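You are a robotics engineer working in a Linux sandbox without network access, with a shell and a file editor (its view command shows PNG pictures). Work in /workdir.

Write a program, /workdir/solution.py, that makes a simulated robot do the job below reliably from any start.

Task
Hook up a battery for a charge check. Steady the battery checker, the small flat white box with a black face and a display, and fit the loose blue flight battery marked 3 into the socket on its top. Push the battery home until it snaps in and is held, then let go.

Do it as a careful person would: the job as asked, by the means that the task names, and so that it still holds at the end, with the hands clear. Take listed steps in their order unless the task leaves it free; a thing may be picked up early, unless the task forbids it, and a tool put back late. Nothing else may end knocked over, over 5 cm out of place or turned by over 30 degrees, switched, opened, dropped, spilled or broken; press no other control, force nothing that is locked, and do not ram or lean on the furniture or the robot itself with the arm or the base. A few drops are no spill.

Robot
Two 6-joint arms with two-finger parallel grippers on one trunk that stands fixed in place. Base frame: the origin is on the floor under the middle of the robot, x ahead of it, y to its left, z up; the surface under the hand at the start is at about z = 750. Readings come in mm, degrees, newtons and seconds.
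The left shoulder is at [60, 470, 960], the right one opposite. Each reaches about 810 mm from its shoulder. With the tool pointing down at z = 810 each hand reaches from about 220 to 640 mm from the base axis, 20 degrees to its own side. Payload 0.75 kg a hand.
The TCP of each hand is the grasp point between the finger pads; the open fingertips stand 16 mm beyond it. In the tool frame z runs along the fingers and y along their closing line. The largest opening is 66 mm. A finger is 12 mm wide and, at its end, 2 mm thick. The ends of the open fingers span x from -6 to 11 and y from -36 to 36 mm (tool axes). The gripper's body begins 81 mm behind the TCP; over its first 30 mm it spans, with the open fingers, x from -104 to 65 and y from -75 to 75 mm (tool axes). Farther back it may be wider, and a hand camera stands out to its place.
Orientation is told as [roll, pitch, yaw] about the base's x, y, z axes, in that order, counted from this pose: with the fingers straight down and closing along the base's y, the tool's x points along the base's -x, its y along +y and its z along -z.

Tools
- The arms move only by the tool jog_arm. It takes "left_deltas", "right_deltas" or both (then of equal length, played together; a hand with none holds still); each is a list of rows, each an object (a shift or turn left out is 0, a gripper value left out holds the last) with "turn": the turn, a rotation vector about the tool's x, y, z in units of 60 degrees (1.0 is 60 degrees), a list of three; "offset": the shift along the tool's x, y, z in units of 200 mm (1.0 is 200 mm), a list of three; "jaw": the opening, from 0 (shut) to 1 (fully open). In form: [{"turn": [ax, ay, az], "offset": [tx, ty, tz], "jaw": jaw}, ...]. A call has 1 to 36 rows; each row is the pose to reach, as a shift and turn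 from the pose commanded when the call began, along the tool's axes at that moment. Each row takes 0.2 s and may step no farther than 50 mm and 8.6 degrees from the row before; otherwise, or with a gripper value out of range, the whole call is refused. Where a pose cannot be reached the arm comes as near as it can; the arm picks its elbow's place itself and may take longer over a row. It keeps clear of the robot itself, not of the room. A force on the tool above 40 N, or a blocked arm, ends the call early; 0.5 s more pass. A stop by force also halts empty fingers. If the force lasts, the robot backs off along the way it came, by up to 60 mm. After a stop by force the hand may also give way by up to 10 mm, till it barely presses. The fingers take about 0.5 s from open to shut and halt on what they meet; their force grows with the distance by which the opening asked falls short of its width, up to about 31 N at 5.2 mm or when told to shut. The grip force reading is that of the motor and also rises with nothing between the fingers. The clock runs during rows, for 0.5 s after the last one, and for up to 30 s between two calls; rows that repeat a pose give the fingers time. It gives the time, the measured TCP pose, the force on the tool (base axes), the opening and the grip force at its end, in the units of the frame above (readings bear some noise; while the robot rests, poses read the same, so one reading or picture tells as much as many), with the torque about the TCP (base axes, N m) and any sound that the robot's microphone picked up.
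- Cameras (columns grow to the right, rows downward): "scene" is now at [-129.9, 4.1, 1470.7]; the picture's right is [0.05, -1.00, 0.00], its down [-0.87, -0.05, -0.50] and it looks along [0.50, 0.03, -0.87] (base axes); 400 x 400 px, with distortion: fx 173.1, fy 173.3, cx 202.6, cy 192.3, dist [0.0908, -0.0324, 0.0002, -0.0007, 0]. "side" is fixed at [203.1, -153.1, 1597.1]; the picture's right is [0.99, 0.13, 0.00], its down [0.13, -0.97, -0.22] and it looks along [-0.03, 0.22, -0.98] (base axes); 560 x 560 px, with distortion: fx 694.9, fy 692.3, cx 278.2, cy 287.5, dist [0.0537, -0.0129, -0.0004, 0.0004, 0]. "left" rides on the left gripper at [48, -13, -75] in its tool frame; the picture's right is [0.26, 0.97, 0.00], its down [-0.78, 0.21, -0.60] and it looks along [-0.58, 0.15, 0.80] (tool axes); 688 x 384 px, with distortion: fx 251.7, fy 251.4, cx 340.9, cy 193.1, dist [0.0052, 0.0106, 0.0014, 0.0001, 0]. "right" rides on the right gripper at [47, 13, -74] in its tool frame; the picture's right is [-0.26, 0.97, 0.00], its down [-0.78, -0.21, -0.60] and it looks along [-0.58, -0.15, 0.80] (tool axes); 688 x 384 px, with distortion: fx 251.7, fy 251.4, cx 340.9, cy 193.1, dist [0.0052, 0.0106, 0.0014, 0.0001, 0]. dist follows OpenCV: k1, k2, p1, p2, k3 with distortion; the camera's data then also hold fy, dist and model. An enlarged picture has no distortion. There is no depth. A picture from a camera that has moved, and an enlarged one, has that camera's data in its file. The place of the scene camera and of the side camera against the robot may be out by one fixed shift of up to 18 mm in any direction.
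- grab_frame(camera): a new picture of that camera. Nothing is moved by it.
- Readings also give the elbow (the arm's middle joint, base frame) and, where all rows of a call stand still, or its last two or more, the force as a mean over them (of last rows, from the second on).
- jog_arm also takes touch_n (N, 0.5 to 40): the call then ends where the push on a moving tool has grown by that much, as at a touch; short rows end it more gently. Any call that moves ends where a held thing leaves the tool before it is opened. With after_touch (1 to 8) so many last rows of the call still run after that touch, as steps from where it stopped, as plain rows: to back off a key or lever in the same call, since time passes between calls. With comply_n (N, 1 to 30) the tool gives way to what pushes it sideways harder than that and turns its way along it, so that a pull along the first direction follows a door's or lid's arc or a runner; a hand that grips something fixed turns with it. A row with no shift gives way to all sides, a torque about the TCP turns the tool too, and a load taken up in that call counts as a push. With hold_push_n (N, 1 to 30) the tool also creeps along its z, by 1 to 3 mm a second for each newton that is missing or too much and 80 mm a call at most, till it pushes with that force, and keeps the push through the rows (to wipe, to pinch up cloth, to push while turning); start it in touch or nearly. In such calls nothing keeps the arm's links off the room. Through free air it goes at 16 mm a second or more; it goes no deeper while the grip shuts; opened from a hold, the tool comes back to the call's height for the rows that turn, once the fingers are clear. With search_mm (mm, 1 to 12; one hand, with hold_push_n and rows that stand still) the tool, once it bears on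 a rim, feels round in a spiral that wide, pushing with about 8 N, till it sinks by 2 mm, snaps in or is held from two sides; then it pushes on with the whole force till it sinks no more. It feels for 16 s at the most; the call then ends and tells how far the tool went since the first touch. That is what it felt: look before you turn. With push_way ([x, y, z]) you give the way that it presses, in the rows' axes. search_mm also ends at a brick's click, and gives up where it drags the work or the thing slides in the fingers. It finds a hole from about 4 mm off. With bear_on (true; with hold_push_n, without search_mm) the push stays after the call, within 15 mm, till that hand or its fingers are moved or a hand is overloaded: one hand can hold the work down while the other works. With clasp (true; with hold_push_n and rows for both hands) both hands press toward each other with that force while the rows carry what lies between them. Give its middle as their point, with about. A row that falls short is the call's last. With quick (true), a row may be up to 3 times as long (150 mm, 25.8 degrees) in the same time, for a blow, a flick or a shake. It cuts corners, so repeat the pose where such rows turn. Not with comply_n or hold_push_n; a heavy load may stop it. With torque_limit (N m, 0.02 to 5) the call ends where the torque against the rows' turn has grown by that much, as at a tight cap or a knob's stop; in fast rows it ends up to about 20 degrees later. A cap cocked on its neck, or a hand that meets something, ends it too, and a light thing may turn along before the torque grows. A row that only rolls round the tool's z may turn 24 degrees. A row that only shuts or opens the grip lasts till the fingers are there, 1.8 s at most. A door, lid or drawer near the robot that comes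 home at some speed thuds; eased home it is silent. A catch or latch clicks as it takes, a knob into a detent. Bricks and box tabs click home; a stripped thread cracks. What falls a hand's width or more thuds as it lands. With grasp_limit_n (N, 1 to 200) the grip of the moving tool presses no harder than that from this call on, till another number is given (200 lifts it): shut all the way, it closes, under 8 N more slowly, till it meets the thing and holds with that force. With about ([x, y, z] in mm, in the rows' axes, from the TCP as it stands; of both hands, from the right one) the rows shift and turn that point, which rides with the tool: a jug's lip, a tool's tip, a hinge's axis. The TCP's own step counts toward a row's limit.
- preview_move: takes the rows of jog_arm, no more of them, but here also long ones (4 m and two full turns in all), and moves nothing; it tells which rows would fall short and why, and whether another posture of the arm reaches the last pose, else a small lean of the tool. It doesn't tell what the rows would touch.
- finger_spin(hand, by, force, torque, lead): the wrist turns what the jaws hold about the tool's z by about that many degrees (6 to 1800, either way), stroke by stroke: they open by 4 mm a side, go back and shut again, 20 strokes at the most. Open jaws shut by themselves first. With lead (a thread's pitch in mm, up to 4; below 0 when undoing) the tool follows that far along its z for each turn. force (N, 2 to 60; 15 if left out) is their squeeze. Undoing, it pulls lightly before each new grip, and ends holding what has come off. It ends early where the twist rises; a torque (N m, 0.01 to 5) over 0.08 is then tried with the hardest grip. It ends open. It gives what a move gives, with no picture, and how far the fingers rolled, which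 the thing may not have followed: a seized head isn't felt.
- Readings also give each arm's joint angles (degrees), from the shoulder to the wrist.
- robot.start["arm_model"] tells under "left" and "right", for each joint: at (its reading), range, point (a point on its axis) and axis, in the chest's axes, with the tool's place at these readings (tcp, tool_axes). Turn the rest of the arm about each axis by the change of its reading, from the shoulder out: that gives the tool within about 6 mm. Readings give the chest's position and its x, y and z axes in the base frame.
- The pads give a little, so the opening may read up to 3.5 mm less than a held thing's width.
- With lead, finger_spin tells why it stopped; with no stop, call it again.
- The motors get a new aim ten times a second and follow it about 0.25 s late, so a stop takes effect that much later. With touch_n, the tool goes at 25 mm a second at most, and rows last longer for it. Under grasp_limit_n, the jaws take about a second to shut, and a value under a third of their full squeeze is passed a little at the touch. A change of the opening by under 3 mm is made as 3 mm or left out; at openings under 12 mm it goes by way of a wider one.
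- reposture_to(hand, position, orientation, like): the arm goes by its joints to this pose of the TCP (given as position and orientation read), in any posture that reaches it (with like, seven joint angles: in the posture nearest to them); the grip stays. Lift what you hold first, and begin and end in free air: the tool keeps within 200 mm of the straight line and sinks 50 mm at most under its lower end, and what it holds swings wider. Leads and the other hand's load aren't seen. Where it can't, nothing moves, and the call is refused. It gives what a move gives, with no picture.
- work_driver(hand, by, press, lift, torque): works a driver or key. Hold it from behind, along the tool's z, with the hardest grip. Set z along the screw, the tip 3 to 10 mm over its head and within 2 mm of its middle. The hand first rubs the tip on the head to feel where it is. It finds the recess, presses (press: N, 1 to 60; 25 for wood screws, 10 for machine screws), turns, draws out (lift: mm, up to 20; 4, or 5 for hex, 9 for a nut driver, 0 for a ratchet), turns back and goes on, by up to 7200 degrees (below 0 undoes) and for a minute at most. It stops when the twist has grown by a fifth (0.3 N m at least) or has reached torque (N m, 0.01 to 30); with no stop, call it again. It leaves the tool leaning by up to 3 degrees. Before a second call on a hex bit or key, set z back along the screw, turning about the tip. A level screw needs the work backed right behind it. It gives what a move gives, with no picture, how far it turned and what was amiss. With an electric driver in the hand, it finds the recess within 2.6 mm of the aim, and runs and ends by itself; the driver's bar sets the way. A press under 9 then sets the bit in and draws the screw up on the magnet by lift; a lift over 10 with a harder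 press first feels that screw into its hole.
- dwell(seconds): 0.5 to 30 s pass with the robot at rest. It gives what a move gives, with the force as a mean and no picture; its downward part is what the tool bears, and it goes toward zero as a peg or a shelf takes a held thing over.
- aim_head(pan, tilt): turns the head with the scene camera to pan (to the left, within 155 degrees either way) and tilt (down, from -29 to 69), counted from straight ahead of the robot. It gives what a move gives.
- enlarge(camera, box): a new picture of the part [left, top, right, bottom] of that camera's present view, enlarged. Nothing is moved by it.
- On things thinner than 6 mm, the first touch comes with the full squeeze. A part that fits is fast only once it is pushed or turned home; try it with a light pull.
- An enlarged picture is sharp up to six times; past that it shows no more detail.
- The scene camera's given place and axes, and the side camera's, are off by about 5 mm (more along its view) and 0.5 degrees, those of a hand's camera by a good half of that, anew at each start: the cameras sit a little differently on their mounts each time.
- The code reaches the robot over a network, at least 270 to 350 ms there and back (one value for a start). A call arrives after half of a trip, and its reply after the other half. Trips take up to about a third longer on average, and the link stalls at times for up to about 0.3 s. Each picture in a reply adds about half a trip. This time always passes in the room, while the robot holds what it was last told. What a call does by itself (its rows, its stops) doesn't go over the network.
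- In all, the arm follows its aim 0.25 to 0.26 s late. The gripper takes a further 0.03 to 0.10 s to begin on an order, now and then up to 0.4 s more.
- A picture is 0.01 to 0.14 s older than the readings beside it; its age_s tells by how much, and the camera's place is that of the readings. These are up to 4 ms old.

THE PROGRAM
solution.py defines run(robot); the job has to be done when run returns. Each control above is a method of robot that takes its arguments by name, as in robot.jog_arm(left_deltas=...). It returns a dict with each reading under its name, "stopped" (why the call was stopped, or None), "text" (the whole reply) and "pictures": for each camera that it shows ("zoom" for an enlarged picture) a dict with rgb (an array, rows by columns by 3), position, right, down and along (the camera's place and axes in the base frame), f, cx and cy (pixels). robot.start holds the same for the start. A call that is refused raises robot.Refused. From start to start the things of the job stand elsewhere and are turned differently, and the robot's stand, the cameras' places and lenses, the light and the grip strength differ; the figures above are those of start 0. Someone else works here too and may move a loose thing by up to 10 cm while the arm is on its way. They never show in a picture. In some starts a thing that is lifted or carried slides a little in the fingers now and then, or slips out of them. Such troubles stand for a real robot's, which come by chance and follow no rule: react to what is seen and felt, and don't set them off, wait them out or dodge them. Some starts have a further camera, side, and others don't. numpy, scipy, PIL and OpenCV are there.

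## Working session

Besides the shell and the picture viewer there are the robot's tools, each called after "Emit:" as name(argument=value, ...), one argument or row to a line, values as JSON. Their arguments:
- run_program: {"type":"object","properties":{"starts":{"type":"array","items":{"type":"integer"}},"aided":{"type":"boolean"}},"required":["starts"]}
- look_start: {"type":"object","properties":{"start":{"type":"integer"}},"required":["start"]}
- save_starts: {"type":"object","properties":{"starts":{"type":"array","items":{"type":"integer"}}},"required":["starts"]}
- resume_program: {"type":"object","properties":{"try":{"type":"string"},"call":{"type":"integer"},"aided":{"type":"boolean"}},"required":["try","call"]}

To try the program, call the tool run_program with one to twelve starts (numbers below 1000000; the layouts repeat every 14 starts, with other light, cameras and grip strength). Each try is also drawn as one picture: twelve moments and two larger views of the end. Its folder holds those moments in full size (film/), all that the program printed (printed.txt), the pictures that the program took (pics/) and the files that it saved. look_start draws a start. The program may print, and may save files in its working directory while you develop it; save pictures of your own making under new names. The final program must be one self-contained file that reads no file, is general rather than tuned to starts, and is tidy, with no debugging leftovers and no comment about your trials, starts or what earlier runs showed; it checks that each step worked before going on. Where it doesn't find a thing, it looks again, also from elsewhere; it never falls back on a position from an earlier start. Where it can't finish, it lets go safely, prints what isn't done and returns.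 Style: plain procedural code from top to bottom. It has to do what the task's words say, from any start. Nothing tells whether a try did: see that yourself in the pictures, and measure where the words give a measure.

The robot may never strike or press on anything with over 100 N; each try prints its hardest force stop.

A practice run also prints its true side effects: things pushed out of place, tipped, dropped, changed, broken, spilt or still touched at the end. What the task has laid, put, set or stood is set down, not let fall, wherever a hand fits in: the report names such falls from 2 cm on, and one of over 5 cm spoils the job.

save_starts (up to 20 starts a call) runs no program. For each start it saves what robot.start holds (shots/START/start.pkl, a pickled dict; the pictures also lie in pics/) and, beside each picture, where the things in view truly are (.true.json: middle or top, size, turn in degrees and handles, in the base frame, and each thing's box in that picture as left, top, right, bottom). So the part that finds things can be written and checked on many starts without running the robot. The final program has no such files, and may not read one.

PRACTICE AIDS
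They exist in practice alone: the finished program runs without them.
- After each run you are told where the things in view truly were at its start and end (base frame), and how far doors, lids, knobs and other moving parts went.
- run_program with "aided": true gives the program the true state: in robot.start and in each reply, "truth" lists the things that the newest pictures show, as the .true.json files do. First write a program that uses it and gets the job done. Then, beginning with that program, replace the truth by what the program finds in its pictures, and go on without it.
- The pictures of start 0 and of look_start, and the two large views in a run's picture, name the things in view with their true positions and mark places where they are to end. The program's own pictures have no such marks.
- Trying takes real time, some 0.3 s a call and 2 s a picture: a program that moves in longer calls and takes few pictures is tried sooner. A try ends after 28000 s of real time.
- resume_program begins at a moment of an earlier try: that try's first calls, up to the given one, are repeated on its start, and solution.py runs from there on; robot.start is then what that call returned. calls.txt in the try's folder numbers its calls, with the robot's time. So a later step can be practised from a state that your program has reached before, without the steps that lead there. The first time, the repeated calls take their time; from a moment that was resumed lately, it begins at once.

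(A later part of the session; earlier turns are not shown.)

View /workdir/dev/a.png

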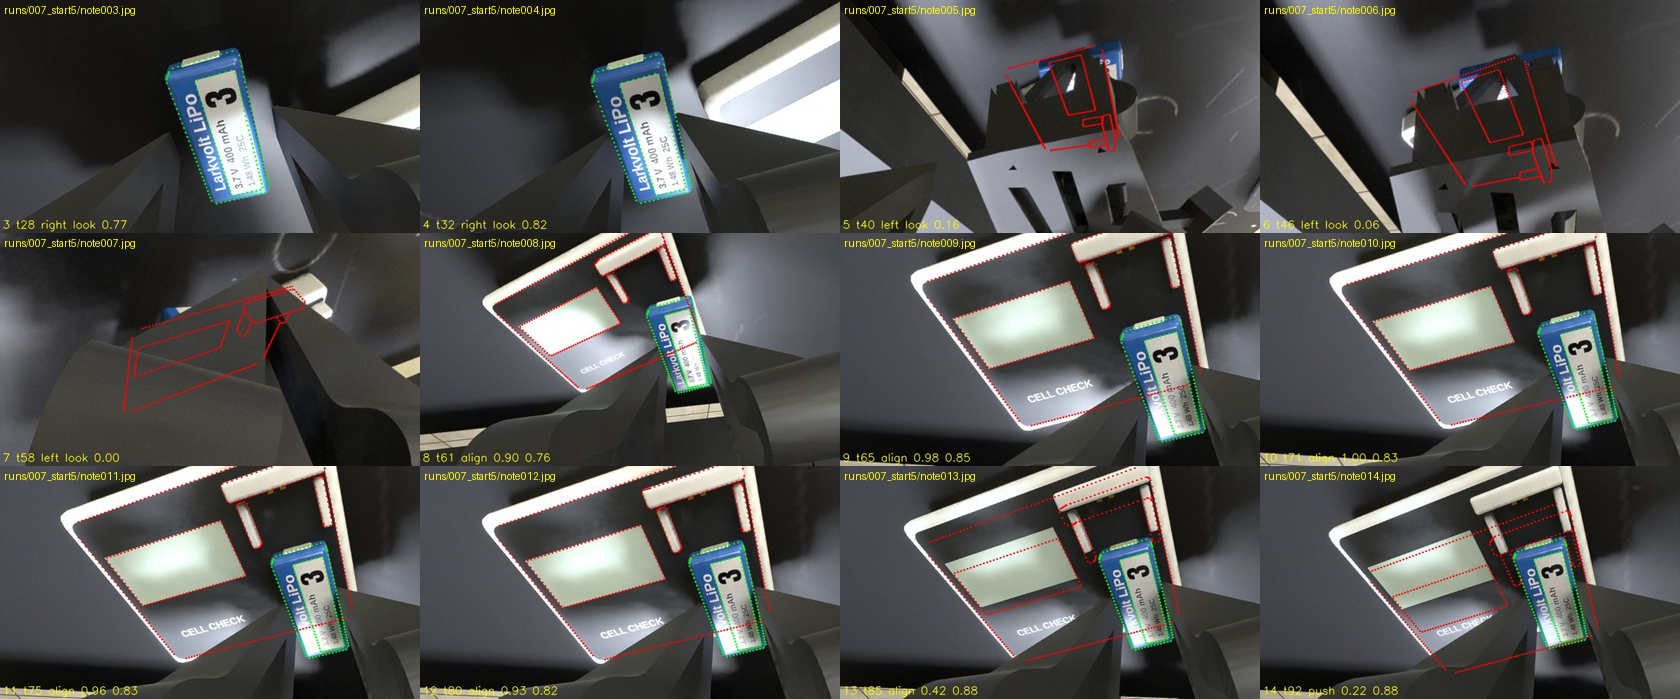

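```bash
cd /workdir; ls; ls dev; wc -l dev/*.py; cat dev/v1.py
```

```text
dev
pics
runs
shots
solution.py
start0
a.png
a1.py
an1.py
an2.py
dbg.py
e1.py
e2.py
kin.py
lib0.py
log.py
m1.py
m_scene0.png
m_scene1.png
m_side0.png
m_side1.png
mont.py
p1.py
show.py
t1.py
t2.py
t3.py
t4.py
v1.py
vis0.py
   48 dev/a1.py
   12 dev/an1.py
   20 dev/an2.py
   21 dev/dbg.py
   27 dev/e1.py
   59 dev/e2.py
   33 dev/kin.py
   43 dev/lib0.py
   15 dev/log.py
  119 dev/m1.py
   16 dev/mont.py
   61 dev/p1.py
   19 dev/show.py
   14 dev/t1.py
   24 dev/t2.py
    9 dev/t3.py
   30 dev/t4.py
  201 dev/v1.py
   27 dev/vis0.py
  798 total
import cv2
import numpy as np
from scipy.spatial.transform import Rotation

TABLE_Z = 750.0
FACE_Z = 20.0
SOCKET_X = 28.3

CHECKER = {
    "top": FACE_Z, "radius": 62.0, "grid": 0.6,
    "prints": [((-43.9, -31.3), (43.9, 31.3), FACE_Z, 4.0, -1, 0),
               ((-40.6, -1.2), (6.0, 19.0), FACE_Z, 0.8, 1, 0)],
    "blocks": [((13.8, 8.0, FACE_Z - 1), (16.8, 22.0, FACE_Z + 4), 0.8, 0),
               ((39.8, 8.0, FACE_Z - 1), (42.8, 22.0, FACE_Z + 4), 0.8, 0),
               ((13.1, 23.0, FACE_Z - 1), (43.5, 28.0, FACE_Z + 9), 0.8, 0)],
}
BATTERY = {
    "top": 9.0, "radius": 27.0, "grid": 1.2,
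    "prints": [((-2.6, -20.0), (8.0, 20.0), 9.0, 0.8, 1, 0)],
    "blocks": [((-10.0, -22.5, 0.0), (10.0, 22.5, 9.0), 1.5, 1)],
}

def frame(rotation=None, position=(0, 0, 0)):
    pose = np.eye(4)
    pose[:3, 3] = position
    if rotation is not None:
        pose[:3, :3] = rotation
    return pose

def turned(x=0.0, y=0.0, z=0.0):
    return Rotation.from_euler("xyz", [x, y, z], degrees=True).as_matrix()

def inverse(pose):
    return np.linalg.inv(pose)

def carried(pose, points):
    return np.asarray(points, float) @ pose[:3, :3].T + pose[:3, 3]

def rotvec(rotation):
    return Rotation.from_matrix(rotation).as_rotvec(degrees=True)

def heading(pose):
    return np.degrees(np.arctan2(pose[1, 0], pose[0, 0]))

def camera_pose(pic):
    axes = Rotation.from_matrix(np.column_stack([pic["right"], pic["down"], pic["along"]]))
    return frame(axes.as_matrix(), pic["position"])

def project(pic, points):
    local = carried(inverse(camera_pose(pic)), points)
    depth = np.maximum(local[..., 2], 1.0)
    x, y = local[..., 0] / depth, local[..., 1] / depth
    if pic.get("dist") is not None:
        k1, k2, p1, p2, _ = pic["dist"]
        r2 = np.minimum(x * x + y * y, 3.0)
        gain = 1 + k1 * r2 + k2 * r2 * r2
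        x, y = (x * gain + 2 * p1 * x * y + p2 * (r2 + 2 * x * x),
                y * gain + 2 * p2 * x * y + p1 * (r2 + 2 * y * y))
    return np.stack([pic["cx"] + pic["f"] * x, pic["cy"] + pic.get("fy", pic["f"]) * y], -1)

def layers(pic):
    rgb = pic["rgb"].astype(np.float32)
    blue = rgb[..., 2] - rgb[..., 0] - 0.15 * rgb[..., 2]
    return [rgb[..., 0], 1.5 * np.maximum(blue, 0)]

def sample(image, uv):
    uv = uv.astype(np.float32)
    return cv2.remap(image, uv[..., 0], uv[..., 1], cv2.INTER_LINEAR, borderMode=cv2.BORDER_REPLICATE)

def behind(eye, points, low, high):
    way = points - eye
    way = np.where(np.abs(way) < 1e-9, 1e-9, way)
    a, b = (np.asarray(low) - eye) / way, (np.asarray(high) - eye) / way
    enter, leave = np.minimum(a, b).max(1), np.maximum(a, b).min(1)
    return (enter < leave) & (enter < 0.995)

def outline(model, eye, spacing=1.0):
    """Edge points of a model seen from eye: place, direction, bright side, layer."""
    lines = []
    for low, high, z, corner, bright, layer in model["prints"]:
        for along, across in ((0, 1), (1, 0)):
            for side, level in ((1, low[across]), (-1, high[across])):
                start = np.array([0.0, 0.0, z])
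                start[along], start[across] = low[along] + corner, level
                lines.append((start, along, high[along] - low[along] - 2 * corner,
                              np.eye(3)[across] * side * bright, layer, None))
    for index, (low, high, radius, layer) in enumerate(model["blocks"]):
        core = np.array([np.add(low, radius), np.subtract(high, radius)])
        for along in range(3):
            b, c = (along + 1) % 3, (along + 2) % 3
            for i, j in ((0, 0), (0, 1), (1, 0), (1, 1)):
                start, out = core[0].copy(), np.zeros(3)
                start[b], start[c] = core[i, b], core[j, c]
                out[b], out[c] = 2 * i - 1, 2 * j - 1
                facing = out * (eye - start)
                if (facing[b] > 0) != (facing[c] > 0):
                    normal = np.cross(np.eye(3)[along], eye - start)
                    normal *= np.sign(normal @ out) / np.linalg.norm(normal)
                    lines.append((start + radius * normal, along, core[1, along] - core[0, along], -normal, layer, index))
    edges = []
    for start, along, length, bright, layer, owner in lines:
        steps = np.linspace(0, length, max(2, int(length / spacing) + 1))
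        points = start + np.outer(steps, np.eye(3)[along])
        for index, (low, high, _, _) in enumerate(model["blocks"]):
            if index != owner:
                points = points[~behind(eye, points, low, high)]
        edges += [[*point, *np.eye(3)[along], *bright, layer] for point in points]
    edges = np.array(edges)
    return edges[:, :3], edges[:, 3:6], edges[:, 6:9], edges[:, 9].astype(int)

def guesses(pic, model, centre, span, headings, count):
    """Best flat placements of a model within span of centre, by matching edge directions from above."""
    grid, radius = model["grid"], model["radius"]
    ticks = np.arange(-span - radius, span + radius, 1 / grid)
    xs, ys = np.meshgrid(centre[0] + ticks, centre[1] + ticks)
    uv = project(pic, np.stack([xs, ys, np.full_like(xs, centre[2] + model["top"])], -1))
    inside = ((uv > 0) & (uv < np.array(pic["rgb"].shape[1::-1]) - 1)).all(-1)
    pixels = np.linalg.norm(np.diff(uv[len(uv) // 2], axis=0), axis=1)[len(uv) // 2]
    fields = []
    for image in layers(pic):
        flat = cv2.GaussianBlur(sample(cv2.GaussianBlur(image, (0, 0), 0.4 * pixels + 0.1), uv), (0, 0), 1.1)
        gy, gx = np.gradient(flat)
        fields += [g * inside / (np.hypot(gx, gy) + 6.0) for g in (gx, gy)]
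    fields = np.dstack(fields).astype(np.float32)
    size, found = int(2 * radius * grid) + 1, []
    for yaw in headings:
        rotation = turned(z=yaw)
        eye = (pic["position"] - centre) @ rotation
        points, _, bright, layer = outline(model, eye)
        points = eye + (points - eye) * ((model["top"] - eye[2]) / (points[:, 2] - eye[2]))[:, None]
        u, v = np.round(((points @ rotation.T)[:, :2] + radius) * grid).astype(int).clip(0, size - 1).T
        stencil = np.zeros((size, size, 4), np.float32)
        for axis in (0, 1):
            np.add.at(stencil, (v, u, 2 * layer + axis), (bright @ rotation.T)[:, axis] / len(points))
        score = cv2.matchTemplate(fields, stencil, cv2.TM_CCORR)
        for _ in range(2):
            _, best, _, (u, v) = cv2.minMaxLoc(score)
            found.append((best, yaw, xs[v, u] + radius, ys[v, u] + radius))
            cv2.circle(score, (u, v), int(0.5 * radius * grid), 0, -1)
    poses = []
    for _, yaw, x, y in sorted(found, reverse=True):
        pose = frame(turned(z=yaw), (x, y, centre[2]))
        if all(np.linalg.norm(pose[:3, 3] - other[:3, 3]) > 10 or pose[:3, 0] @ other[:3, 0] < 0.9 for other in poses):
            poses.append(pose)
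    return poses[:count]

def edge_offsets(pic, images, model, pose, reach, cover):
    """Model edge points, their normals in the picture and how far the nearest real edges lie along them."""
    eye = carried(inverse(pose), pic["position"])
    points, along, bright, layer = outline(model, eye)
    world = carried(pose, points)
    uv = project(pic, world)
    tangent = project(pic, carried(pose, points + 0.1 * along)) - uv
    tangent /= np.linalg.norm(tangent, axis=1, keepdims=True) + 1e-9
    normal = tangent[:, ::-1] * [1, -1]
    normal *= np.sign(((project(pic, carried(pose, points + 0.1 * bright)) - uv) * normal).sum(1))[:, None]
    seen = ((uv > 3) & (uv < np.array(images[0].shape[::-1]) - 4)).all(1)
    for place, low, high in cover:
        seen &= ~behind(carried(inverse(place), pic["position"]), carried(inverse(place), world), low, high)
    points, uv, tangent, normal, layer = points[seen], uv[seen], tangent[seen], normal[seen], layer[seen]
    if len(points) < 30:
        return None
    scale = pic["f"] / np.linalg.norm(points - eye, axis=1).mean()
    steps = np.arange(-1, 1.001, 1 / 24) * max(reach * scale, 2.5)
    half = 1.0
    slope = np.zeros((len(uv), len(steps)), np.float32)
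    for index, image in enumerate(images):
        for shift in (-1.5, 0, 1.5):
            line = (uv + shift * tangent)[:, None] + steps[:, None] * normal[:, None]
            rise = sample(image, line + half * normal[:, None]) - sample(image, line - half * normal[:, None])
            slope += rise * (layer == index)[:, None] / 3
    inner = slope[:, 1:-1]
    peaks = (inner >= slope[:, :-2]) & (inner > slope[:, 2:]) & (inner > 6)
    merit = peaks * np.sqrt(np.abs(inner)) * (1 - 0.5 * np.abs(steps[1:-1]) / steps[-1])
    best, rows = merit.argmax(1) + 1, np.arange(len(uv))
    before, at, after = (slope[rows, best + k] for k in (-1, 0, 1))
    fine = np.clip((before - after) / np.minimum(2 * (before - 2 * at + after), -1e-6), -0.5, 0.5)
    offset = steps[best] + fine * (steps[1] - steps[0])
    return points, uv, normal, offset, peaks.any(1), scale

def refine(pic, model, guess, play, reaches=(5, 3.5, 2.5, 1.5, 1, 0.7, 0.7), cover=()):
    """Fits a model's edges to a picture; play is how far (mm, degrees) the guess may be out in each way."""
    images = [cv2.GaussianBlur(image, (0, 0), 0.8) for image in layers(pic)]
    shift = np.zeros(6)
    pose_of = lambda s: guess @ frame(Rotation.from_rotvec(s[3:], degrees=True).as_matrix(), s[:3])
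    for reach in reaches:
        measured = edge_offsets(pic, images, model, pose_of(shift), reach, cover)
        if measured is None:
            return guess, 0.0
        points, uv, normal, offset, valid, scale = measured
        errors = lambda s: ((project(pic, carried(pose_of(s), points)) - uv) * normal).sum(1) - offset
        base = errors(shift)
        jacobian = np.column_stack([(errors(shift + 0.01 * unit) - base) / 0.01 for unit in np.eye(6)])
        step, width = np.zeros(6), max(0.25 * reach * scale, 0.5)
        for _ in range(6):
            weight = valid / (1 + ((base + jacobian @ step) / width) ** 2) ** 2 / (4 * width) ** 2
            prior = 1 / np.square(play)
            step = -np.linalg.solve(jacobian.T @ (weight[:, None] * jacobian) + np.diag(prior),
                                    jacobian.T @ (weight * base) + prior * shift)
        shift += step
    return pose_of(shift), float(np.mean(valid & (np.abs(errors(shift)) < max(0.35 * scale, 0.8))))
```

```bash
cd /workdir; cat dev/m1.py dev/p1.py
```

```text
HANDS = ("left", "right")
DOWN = np.diag([-1.0, 1.0, -1.0])
JOINTS = [0, 1, 3, 4, 5, 6]
SLACK = np.array([0.2, 0.8, 0.3, 0.15, 0.25, 0.25])

def tool_pose(reply, hand):
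    return frame(turned(*reply[hand + "_orientation"]) @ DOWN, reply[hand + "_position"])

def arm_from(start, hand):
    model = start["arm_model"][hand]
    chest = frame(np.array(start["chest axes"]).T, start["chest position"])
    axes = np.array(model["axis"])[JOINTS] @ chest[:3, :3].T
    tool = frame(Rotation.from_matrix(np.array(model["tool_axes"]).T).as_matrix(), model["tcp"])
    return {"rest": np.array(model["at"])[JOINTS], "range": np.array(model["range"])[JOINTS],
            "points": carried(chest, np.array(model["point"])[JOINTS]),
            "axes": axes / np.linalg.norm(axes, axis=1, keepdims=True), "tool": chest @ tool}

def forward(arm, angles):
    """Tool pose, joint places and joint axes of an arm at these joint angles."""
    turns = Rotation.from_rotvec(arm["axes"] * (angles - arm["rest"])[:, None], degrees=True).as_matrix()
    pose, points, axes = np.eye(4), [], []
    for point, axis, turn in zip(arm["points"], arm["axes"], turns):
        points.append(carried(pose, point))
        axes.append(pose[:3, :3] @ axis)
        pose = pose @ frame(turn, point - turn @ point)
    return pose @ arm["tool"], np.array(points), np.array(axes)

def joints_for(arm, goal, angles):
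    for _ in range(25):
        pose, points, axes = forward(arm, angles)
        error = np.r_[goal[:3, 3] - pose[:3, 3], np.radians(rotvec(goal[:3, :3] @ pose[:3, :3].T)) * 200]
        if np.abs(error).max() < 0.005:
            return angles
        jacobian = np.vstack([np.cross(axes, pose[:3, 3] - points).T, 200 * axes.T])
        step = np.degrees(np.linalg.solve(jacobian.T @ jacobian + np.eye(6), jacobian.T @ error))
        angles = angles + step / max(1.0, np.abs(step).max() / 25)
    return None

def set_up(robot):
    start = robot.start
    rig = {"robot": robot, "reply": start}
    for hand in HANDS:
        tool = tool_pose(start, hand)
        rig[hand] = {"arm": arm_from(start, hand), "aim": tool, "lead": np.array([-SLACK, SLACK]),
                     "lens": start["pictures"][hand], "mount": inverse(tool) @ camera_pose(start["pictures"][hand])}
    return rig

def where(rig, hand):
    return tool_pose(rig["reply"], hand)

def joints_now(rig, hand):
    return np.array(rig["reply"][hand + "_joint angles"], float)[JOINTS]

def between(a, b, part):
    turn = Rotation.from_rotvec(rotvec(a[:3, :3].T @ b[:3, :3]) * part, degrees=True).as_matrix()
    return frame(a[:3, :3] @ turn, a[:3, 3] + part * (b[:3, 3] - a[:3, 3]))

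def gap(a, b):
    return np.linalg.norm(a[:3, 3] - b[:3, 3]), np.linalg.norm(rotvec(a[:3, :3].T @ b[:3, :3]))

def rows_for(origin, poses, jaw=None):
    rows = []
    for pose in poses:
        local = inverse(origin) @ pose
        rows.append({"offset": (local[:3, 3] / 200).tolist(), "turn": (rotvec(local[:3, :3]) / 60).tolist()})
        if jaw is not None:
            rows[-1]["jaw"] = jaw
    return rows

def move(rig, hand, goals, jaw=None, pace=25.0, rest=1, **options):
    """Commands a hand through the goal poses in straight lines, pace mm a row."""
    side, path = rig[hand], []
    for a, b in zip([side["aim"]] + goals, goals):
        shift, turn = gap(a, b)
        count = int(max(shift / pace, turn / 7.0)) + 1
        path += [between(a, b, (k + 1) / count) for k in range(count)]
    path += [path[-1]] * rest
    while path:
        part, path = path[:20], path[20:]
        rig["reply"] = rig["robot"].jog_arm(**{hand + "_deltas": rows_for(side["aim"], part, jaw)}, **options)
        side["aim"] = part[-1]
    return rig["reply"]

def settle(rig, hand, goal, within=0.5, tries=6):
    """Brings the measured pose onto the goal by leading each joint through its friction."""
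    side = rig[hand]
    arm = side["arm"]
    for _ in range(tries):
        shift, turn = gap(where(rig, hand), goal)
        if shift < within and turn < 1.5 * within:
            break
        now = joints_for(arm, where(rig, hand), joints_now(rig, hand))
        aimed, wanted = joints_for(arm, side["aim"], now), joints_for(arm, goal, now)
        way = np.sign(wanted - now) * (np.abs(wanted - now) > 0.04)
        slot = ((way > 0).astype(int), np.arange(6))
        take_up = way * np.maximum(way * (side["lead"][slot] - (aimed - now)), 0)
        aimed = aimed + np.abs(way) * (wanted - now) + 0.8 * take_up
        move(rig, hand, [forward(arm, aimed)[0]], pace=6.0)
        reached = joints_for(arm, where(rig, hand), now)
        slid = way * (reached - now) > 0.1
        side["lead"][slot] += 0.6 * slid * (aimed - reached - side["lead"][slot])

def close_up(rig, camera, lens, points, margin):
    """An enlarged picture of a camera that frames these points."""
    height, width = lens["rgb"].shape[:2]
    uv = project(lens, points).clip([0, 0], [width, height])
    low, high = uv.min(0) - margin, uv.max(0) + margin
    size = np.array([width, height]) * np.clip(((high - low) / [width, height]).max(), 1 / 6, 1)
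    corner = ((low + high - size) / 2).clip(0, [width, height] - size)
    box = np.round(np.r_[corner, corner + size]).astype(int).tolist()
    return rig["robot"].enlarge(camera=camera, box=box)["pictures"]["zoom"]

def hand_lens(rig, hand):
    pose = where(rig, hand) @ rig[hand]["mount"]
    return dict(rig[hand]["lens"], position=pose[:3, 3], right=pose[:3, 0], down=pose[:3, 1], along=pose[:3, 2])

def corners(pose, low, high):
    return carried(pose, [(x, y, z) for x in (low[0], high[0]) for y in (low[1], high[1]) for z in (low[2], high[2])])

DECK_EDGE, DECK_TOP = 180.0, 835.0
TIP = 16.0

def hand_balls(opening):
    """Balls (x, y, z, radius in the tool frame) that cover a hand; the first six are the fingers' ends."""
    balls = [(0, side * (opening / 2 + y), z, r) for y, z, r in
             ((1, 11, 6), (3, 0, 8), (7, -15, 11), (13, -35, 17), (15, -60, 20)) for side in (-1, 1)]
    balls += [(x, y, -96, 22) for x in (-14, 14) for y in (-55, -28, 0, 28, 55)]
    balls += [(50, 0, -84, 22), (-55, 0, -112, 22), (-80, 0, -122, 32), (0, 0, -125, 36), (0, 0, -160, 36)]
    return np.array(balls, float)

def posture(arm, poses, opening):
    """For many tool poses: the balls that cover hand and forearm, their radii, and the room left in the joints."""
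    shoulder = arm["points"][1]
    upper, fore = (np.linalg.norm(arm["points"][a] - arm["points"][b]) for a, b in ((2, 1), (4, 2)))
    wrist = poses[:, :3, 3] - poses[:, :3, 2] * np.linalg.norm(arm["tool"][:3, 3] - arm["points"][4])
    span = np.linalg.norm(wrist - shoulder, axis=1, keepdims=True)
    out = (wrist - shoulder) / span
    up = np.array([0, 0, 1.0]) - out * out[:, 2:]
    along = np.minimum((span ** 2 + upper ** 2 - fore ** 2) / (2 * span), upper)
    elbow = shoulder + out * along + up / np.linalg.norm(up, axis=1, keepdims=True) * np.sqrt(upper ** 2 - along ** 2)
    forearm = (wrist - elbow) / np.linalg.norm(wrist - elbow, axis=1, keepdims=True)
    bend = np.degrees(np.arccos((forearm * poses[:, :3, 2]).sum(1).clip(-1, 1)))
    hinge = np.cross(forearm, poses[:, :3, 2])
    roll = np.degrees(np.arctan2((hinge * poses[:, :3, 0]).sum(1), (hinge * poses[:, :3, 1]).sum(1)))
    room = np.minimum.reduce([upper + fore - 8 - span[:, 0], 3 * (bend - 18), 3 * (120 - bend), 3 * (167 - np.abs(roll))])
    balls = hand_balls(opening)
    centres = balls[:, :3] @ poses[:, :3, :3].transpose(0, 2, 1) + poses[:, None, :3, 3]
    centres = np.concatenate([centres] + [(wrist - d * forearm)[:, None] for d in (0, 50, 100, 150)], 1)
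    return centres, np.r_[balls[:, 3], 40, 44, 48, 48], room

def room_around(centres, radii):
    """Clearance of each posture from the robot's deck and, but for the fingers, from the bench and its clutter."""
    x, z = centres[..., 0], centres[..., 2]
    deck = np.hypot(np.maximum(x - DECK_EDGE, 0), np.maximum(z - DECK_TOP, 0)) - radii
    bench = z - radii - TABLE_Z - 10 - np.interp(x + radii, (400, 460), (0, 30))
    return np.minimum(deck.min(1), bench[:, 10:].min(1))

def room_between(a, a_radii, b, b_radii):
    distance = np.linalg.norm(a[None, :, None] - b[:, None], axis=-1) - a_radii[:, None] - b_radii
    return distance.min((1, 2))

def grip_pose(flip, lean):
    """The tool's pose on the battery: fingers across it behind its middle, tips level with its underside."""
    axes = turned(x=lean) @ turned(z=90 * flip) @ DOWN
    return frame(axes, np.array([0, -7.0, 6 * abs(np.sin(np.radians(lean)))]) - TIP * axes[:, 2])

def pinch_pose(flip, lean):
    axes = turned(y=lean) @ turned(z=90 + 90 * flip) @ DOWN
    return frame(axes, np.array([SOCKET_X, 3.0, FACE_Z + 3]) - TIP * axes[:, 2])

def steady_poses():
    poses = []
    for x, y in ((-34, -20), (-34, 22), (-34, 0)):
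        for way in range(60, 301, 20):
            for lean in (25, 35, 45, 55):
                for roll in range(0, 360, 45):
                    axes = turned(z=way) @ turned(y=lean) @ turned(z=roll) @ DOWN
                    poses.append(frame(axes, np.array([x, y, FACE_Z + 2]) - TIP * axes[:, 2]))
    return np.array(poses)
```

```bash
cd /workdir; cat dev/a1.py dev/log.py dev/dbg.py dev/e2.py
```

```text
CHECKER["box"] = ((-47.5, -35, 10), (47.5, 35, 29))
BATTERY["box"] = ((-10, -23, 0), (10, 23, 9))
UP = np.array([0, 0, 1.0])

def raised(pose, height):
    return frame(None, UP * height) @ pose

def fingers(rig, hand):
    half = rig["reply"][hand + "_width"] / 2
    boxes = []
    for wide, thick, near, far in ((7, 6, 4, 17), (10, 14, -15, 4), (15, 26, -45, -15)):
        boxes += [(where(rig, hand), (-wide, half, near), (wide, half + thick, far)),
                  (where(rig, hand), (-wide, -half - thick, near), (wide, -half, far))]
    return boxes

def locate(pic, model, expect, span, spread, play, cover=()):
    tries = [expect] if span < 20 else []
    if span:
        tries += guesses(pic, model, expect[:3, 3], span, heading(expect) + np.arange(-spread, spread + 1, 5), 3)
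    return max((refine(pic, model, guess, play, cover=cover) for guess in tries), key=lambda fit: fit[1])

def hand_look(rig, hand, model, expect, span, spread=10):
    lens = hand_lens(rig, hand)
    low, high = np.array(model["box"]) + np.outer([-1, 1], [span, span, 0])
    pic = close_up(rig, hand, lens, corners(expect, low, high), 12)
    pose, score = locate(pic, model, expect, span, spread, [8, 8, 8, 3, 3, 8], fingers(rig, hand))
    note(rig, pic, [(model, pose)], f"{hand} look {score:.2f}")
    return pose, score

def travel(rig, hand, goal, jaw=None):
    arm = rig[hand]["arm"]
    start = joints_for(arm, rig[hand]["aim"], joints_now(rig, hand))
    end = solve(arm, goal)
    poses = [forward(arm, start + (end - start) * part)[0] for part in np.linspace(0, 1, 9)[1:]]
    for pose, z in zip(poses, np.linspace(rig[hand]["aim"][2, 3], goal[2, 3], 9)[1:]):
        pose[2, 3] = z
    return move(rig, hand, poses, jaw)

def solve(arm, goal):
    for roll in (0, 110, -110):
        seed = arm["rest"].copy()
        seed[5] = roll
        angles = joints_for(arm, goal, seed)
        if angles is not None:
            angles = (angles + 180) % 360 - 180
            if angles[4] > 0 and angles[2] > 0:
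                return angles
class Log:
    def __init__(s,robot):
        s.r=robot; s.start=robot.start; s.L=[('start',{},s.strip(robot.start),None)]; s.Refused=robot.Refused
    def strip(s,r):
        d={k:v for k,v in r.items() if k!='pictures'}
        d['pictures']={c:{a:b for a,b in p.items() if a!='rgb'} for c,p in r.get('pictures',{}).items()}
        return d
    def __getattr__(s,n):
        f=getattr(s.r,n)
        def g(**kw):
            r=f(**kw); s.L.append((n,kw,s.strip(r),None)); return r
        return g
    def mark(s,x):
        n,kw,r,_=s.L[-1]; s.L[-1]=(n,kw,r,x)
    def save(s): pickle.dump(s.L,open('log.pkl','wb'))
import pickle
from PIL import Image
np.set_printoptions(precision=1,suppress=True,linewidth=200)
NOTES=[]
def note(rig,pic,items,text):
    im=np.ascontiguousarray(pic['rgb'].copy())
    for model,pose in items:
        pts=outline(model,carried(inverse(pose),pic['position']),1.5)[0]
        for u,v in project(pic,carried(pose,pts)):
            if abs(u)<5000 and abs(v)<5000: cv2.circle(im,(int(u*16),int(v*16)),16,(255,0,0) if model is CHECKER else (0,255,0),-1,cv2.LINE_AA,4)
    text=f"{len(NOTES)} t{rig['reply']['time']:.0f} "+text
    cv2.putText(im,text,(4,im.shape[0]-8),0,.6,(255,255,0),1,cv2.LINE_AA)
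    Image.fromarray(im).save(f'note{len(NOTES):03d}.jpg',quality=90)
    NOTES.append(({k:v for k,v in pic.items()},[('C' if m is CHECKER else 'B',p) for m,p in items],text,{k:v for k,v in rig['reply'].items() if k!='pictures'}))
    print(text,' | '.join(pp(p) for _,p in items))
def pp(T): return f"{T[:3,3]} {Rotation.from_matrix(T[:3,:3]).as_euler('xyz',degrees=True)}"
def truth(r,name):
    for t in r.get('truth',[]):
        if name in t['name']: return frame(turned(z=t['yaw']),[*t['centre'][:2],750])
def extra(r):
    return [l for l in r['text'].split('\n') if not any(l.startswith(k) for k in ('time','left_','right_','chest','head')) and 'allow a turn' not in l]
def prep(robot,fit,hold,flip,lean,way,slean,roll,spot=(-34,0)):
    rig=set_up(robot); C=truth(robot.start,'checker'); B=truth(robot.start,'number 3')
    grip=grip_pose(flip,lean)
    move(rig,hold,[frame(DOWN,[300,-330 if hold=='right' else 330,950])])
    travel(rig,fit,raised(B@grip,90))
    move(rig,fit,[raised(B@grip,55)])
    B,s=hand_look(rig,fit,BATTERY,B,40)
    move(rig,fit,[raised(B@grip,25)],jaw=32/66)
    settle(rig,fit,raised(B@grip,18),1.0,3)
    B,s=hand_look(rig,fit,BATTERY,B,5)
    settle(rig,fit,raised(B@grip,6),1.0,3)
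    B,s=hand_look(rig,fit,BATTERY,B,5)
    settle(rig,fit,raised(B@grip,0.5),1.0,3)
    B,s=hand_look(rig,fit,BATTERY,B,5)
    print('grip err',pp(inverse(B@grip)@where(rig,fit)))
    r=move(rig,fit,[rig[fit]['aim']],jaw=0,rest=4); print(r[fit+'_width'],r[fit+'_grip_force'],extra(r))
    r=move(rig,fit,[raised(rig[fit]['aim'],55)]); print(r[fit+'_width'],r[fit+'_grip_force'],extra(r))
    B,s=hand_look(rig,fit,BATTERY,where(rig,fit)@inverse(grip),5)
    held=inverse(where(rig,fit))@B
    print('held',pp(grip@held))
    axes=turned(z=way)@turned(y=slean)@turned(z=roll)@DOWN
    sp=frame(axes,np.array([*spot,FACE_Z+2])-TIP*axes[:,2])
    travel(rig,hold,raised(C@sp,110)); print(extra(rig['reply']))
    move(rig,hold,[raised(C@sp,50)@frame(None,[0,0,-20])])
    Ch,s=hand_look(rig,hold,CHECKER,C,40)
    move(rig,hold,[raised(Ch@sp,20)],jaw=0); settle(rig,hold,raised(Ch@sp,12),1.5,2)
    Ch,s=hand_look(rig,hold,CHECKER,Ch,5)
    settle(rig,hold,raised(Ch@sp,3),1.5,2)
    print('before',rig['reply'][hold+'_force'],pp(where(rig,hold)))
    r=move(rig,hold,[rig[hold]['aim']],rest=14,hold_push_n=15,bear_on=True,push_way=(-UP@rig[hold]['aim'][:3,:3]).tolist()); print(extra(r),r[hold+'_force'],pp(where(rig,hold)))
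    Ch,s=hand_look(rig,hold,CHECKER,Ch,5)
    print('tip on checker',pp(inverse(Ch)@where(rig,hold)@frame(None,[0,0,TIP])))
    at=lambda y,z: frame(None,[SOCKET_X,y,FACE_Z+z])
    travel(rig,fit,C@at(-25,40)@inverse(held)); print(extra(rig['reply']))
    span=35
    for y,z in ((-22,14),(-20,5),(-19,1.5),(-18,0.5),(-12,0.3),(-5,0)):
        pic=close_up(rig,fit,hand_lens(rig,fit),np.r_[corners(C,*CHECKER['box']),corners(where(rig,fit)@held,*BATTERY['box'])],12+span)
        B,sb=refine(pic,BATTERY,where(rig,fit)@held,[2,2,2,2,2,2],cover=fingers(rig,fit))
        C,sc=locate(pic,CHECKER,C,span,10,[8,8,8,3,3,8],fingers(rig,fit)+[(B,*BATTERY['box'])]); span=0
        note(rig,pic,[(CHECKER,C),(BATTERY,B)],f'align {sc:.2f} {sb:.2f}')
        held=inverse(where(rig,fit))@B
        print('   rel',pp(inverse(C@at(0,0))@B),'held',pp(grip@held),extra(rig['reply']))
        settle(rig,fit,C@at(y,z)@inverse(held),0.8,3)
    return rig,C,held,grip
def run(robot):
    robot=Log(robot)
    try:
        fit,hold='right','left'
        rig,C,held,grip=prep(robot,fit,hold,-1,0,140,45,135)
        for k in range(14):
            r=move(rig,fit,[frame(None,C[:3,1]*5)@rig[fit]['aim']])
            pic=close_up(rig,fit,hand_lens(rig,fit),np.r_[corners(C,*CHECKER['box']),corners(where(rig,fit)@held,*BATTERY['box'])],12)
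            B,sb=refine(pic,BATTERY,where(rig,fit)@held,[2,2,2,2,2,2],cover=fingers(rig,fit))
            C,sc=locate(pic,CHECKER,C,0,10,[8,8,8,3,3,8],fingers(rig,fit)+[(B,*BATTERY['box'])])
            note(rig,pic,[(CHECKER,C),(BATTERY,B)],f'push {sc:.2f} {sb:.2f}')
            print('   rel',pp(inverse(C@frame(None,[SOCKET_X,0,FACE_Z]))@B),'F',np.array(r[fit+'_force'])@C[:3,:3],np.array(r[hold+'_force'])@C[:3,:3],extra(r))
            if 'click' in r['text'] or 'snap' in r['text']: break
    finally:
        robot.save(); pickle.dump(NOTES,open('notes.pkl','wb'))
```

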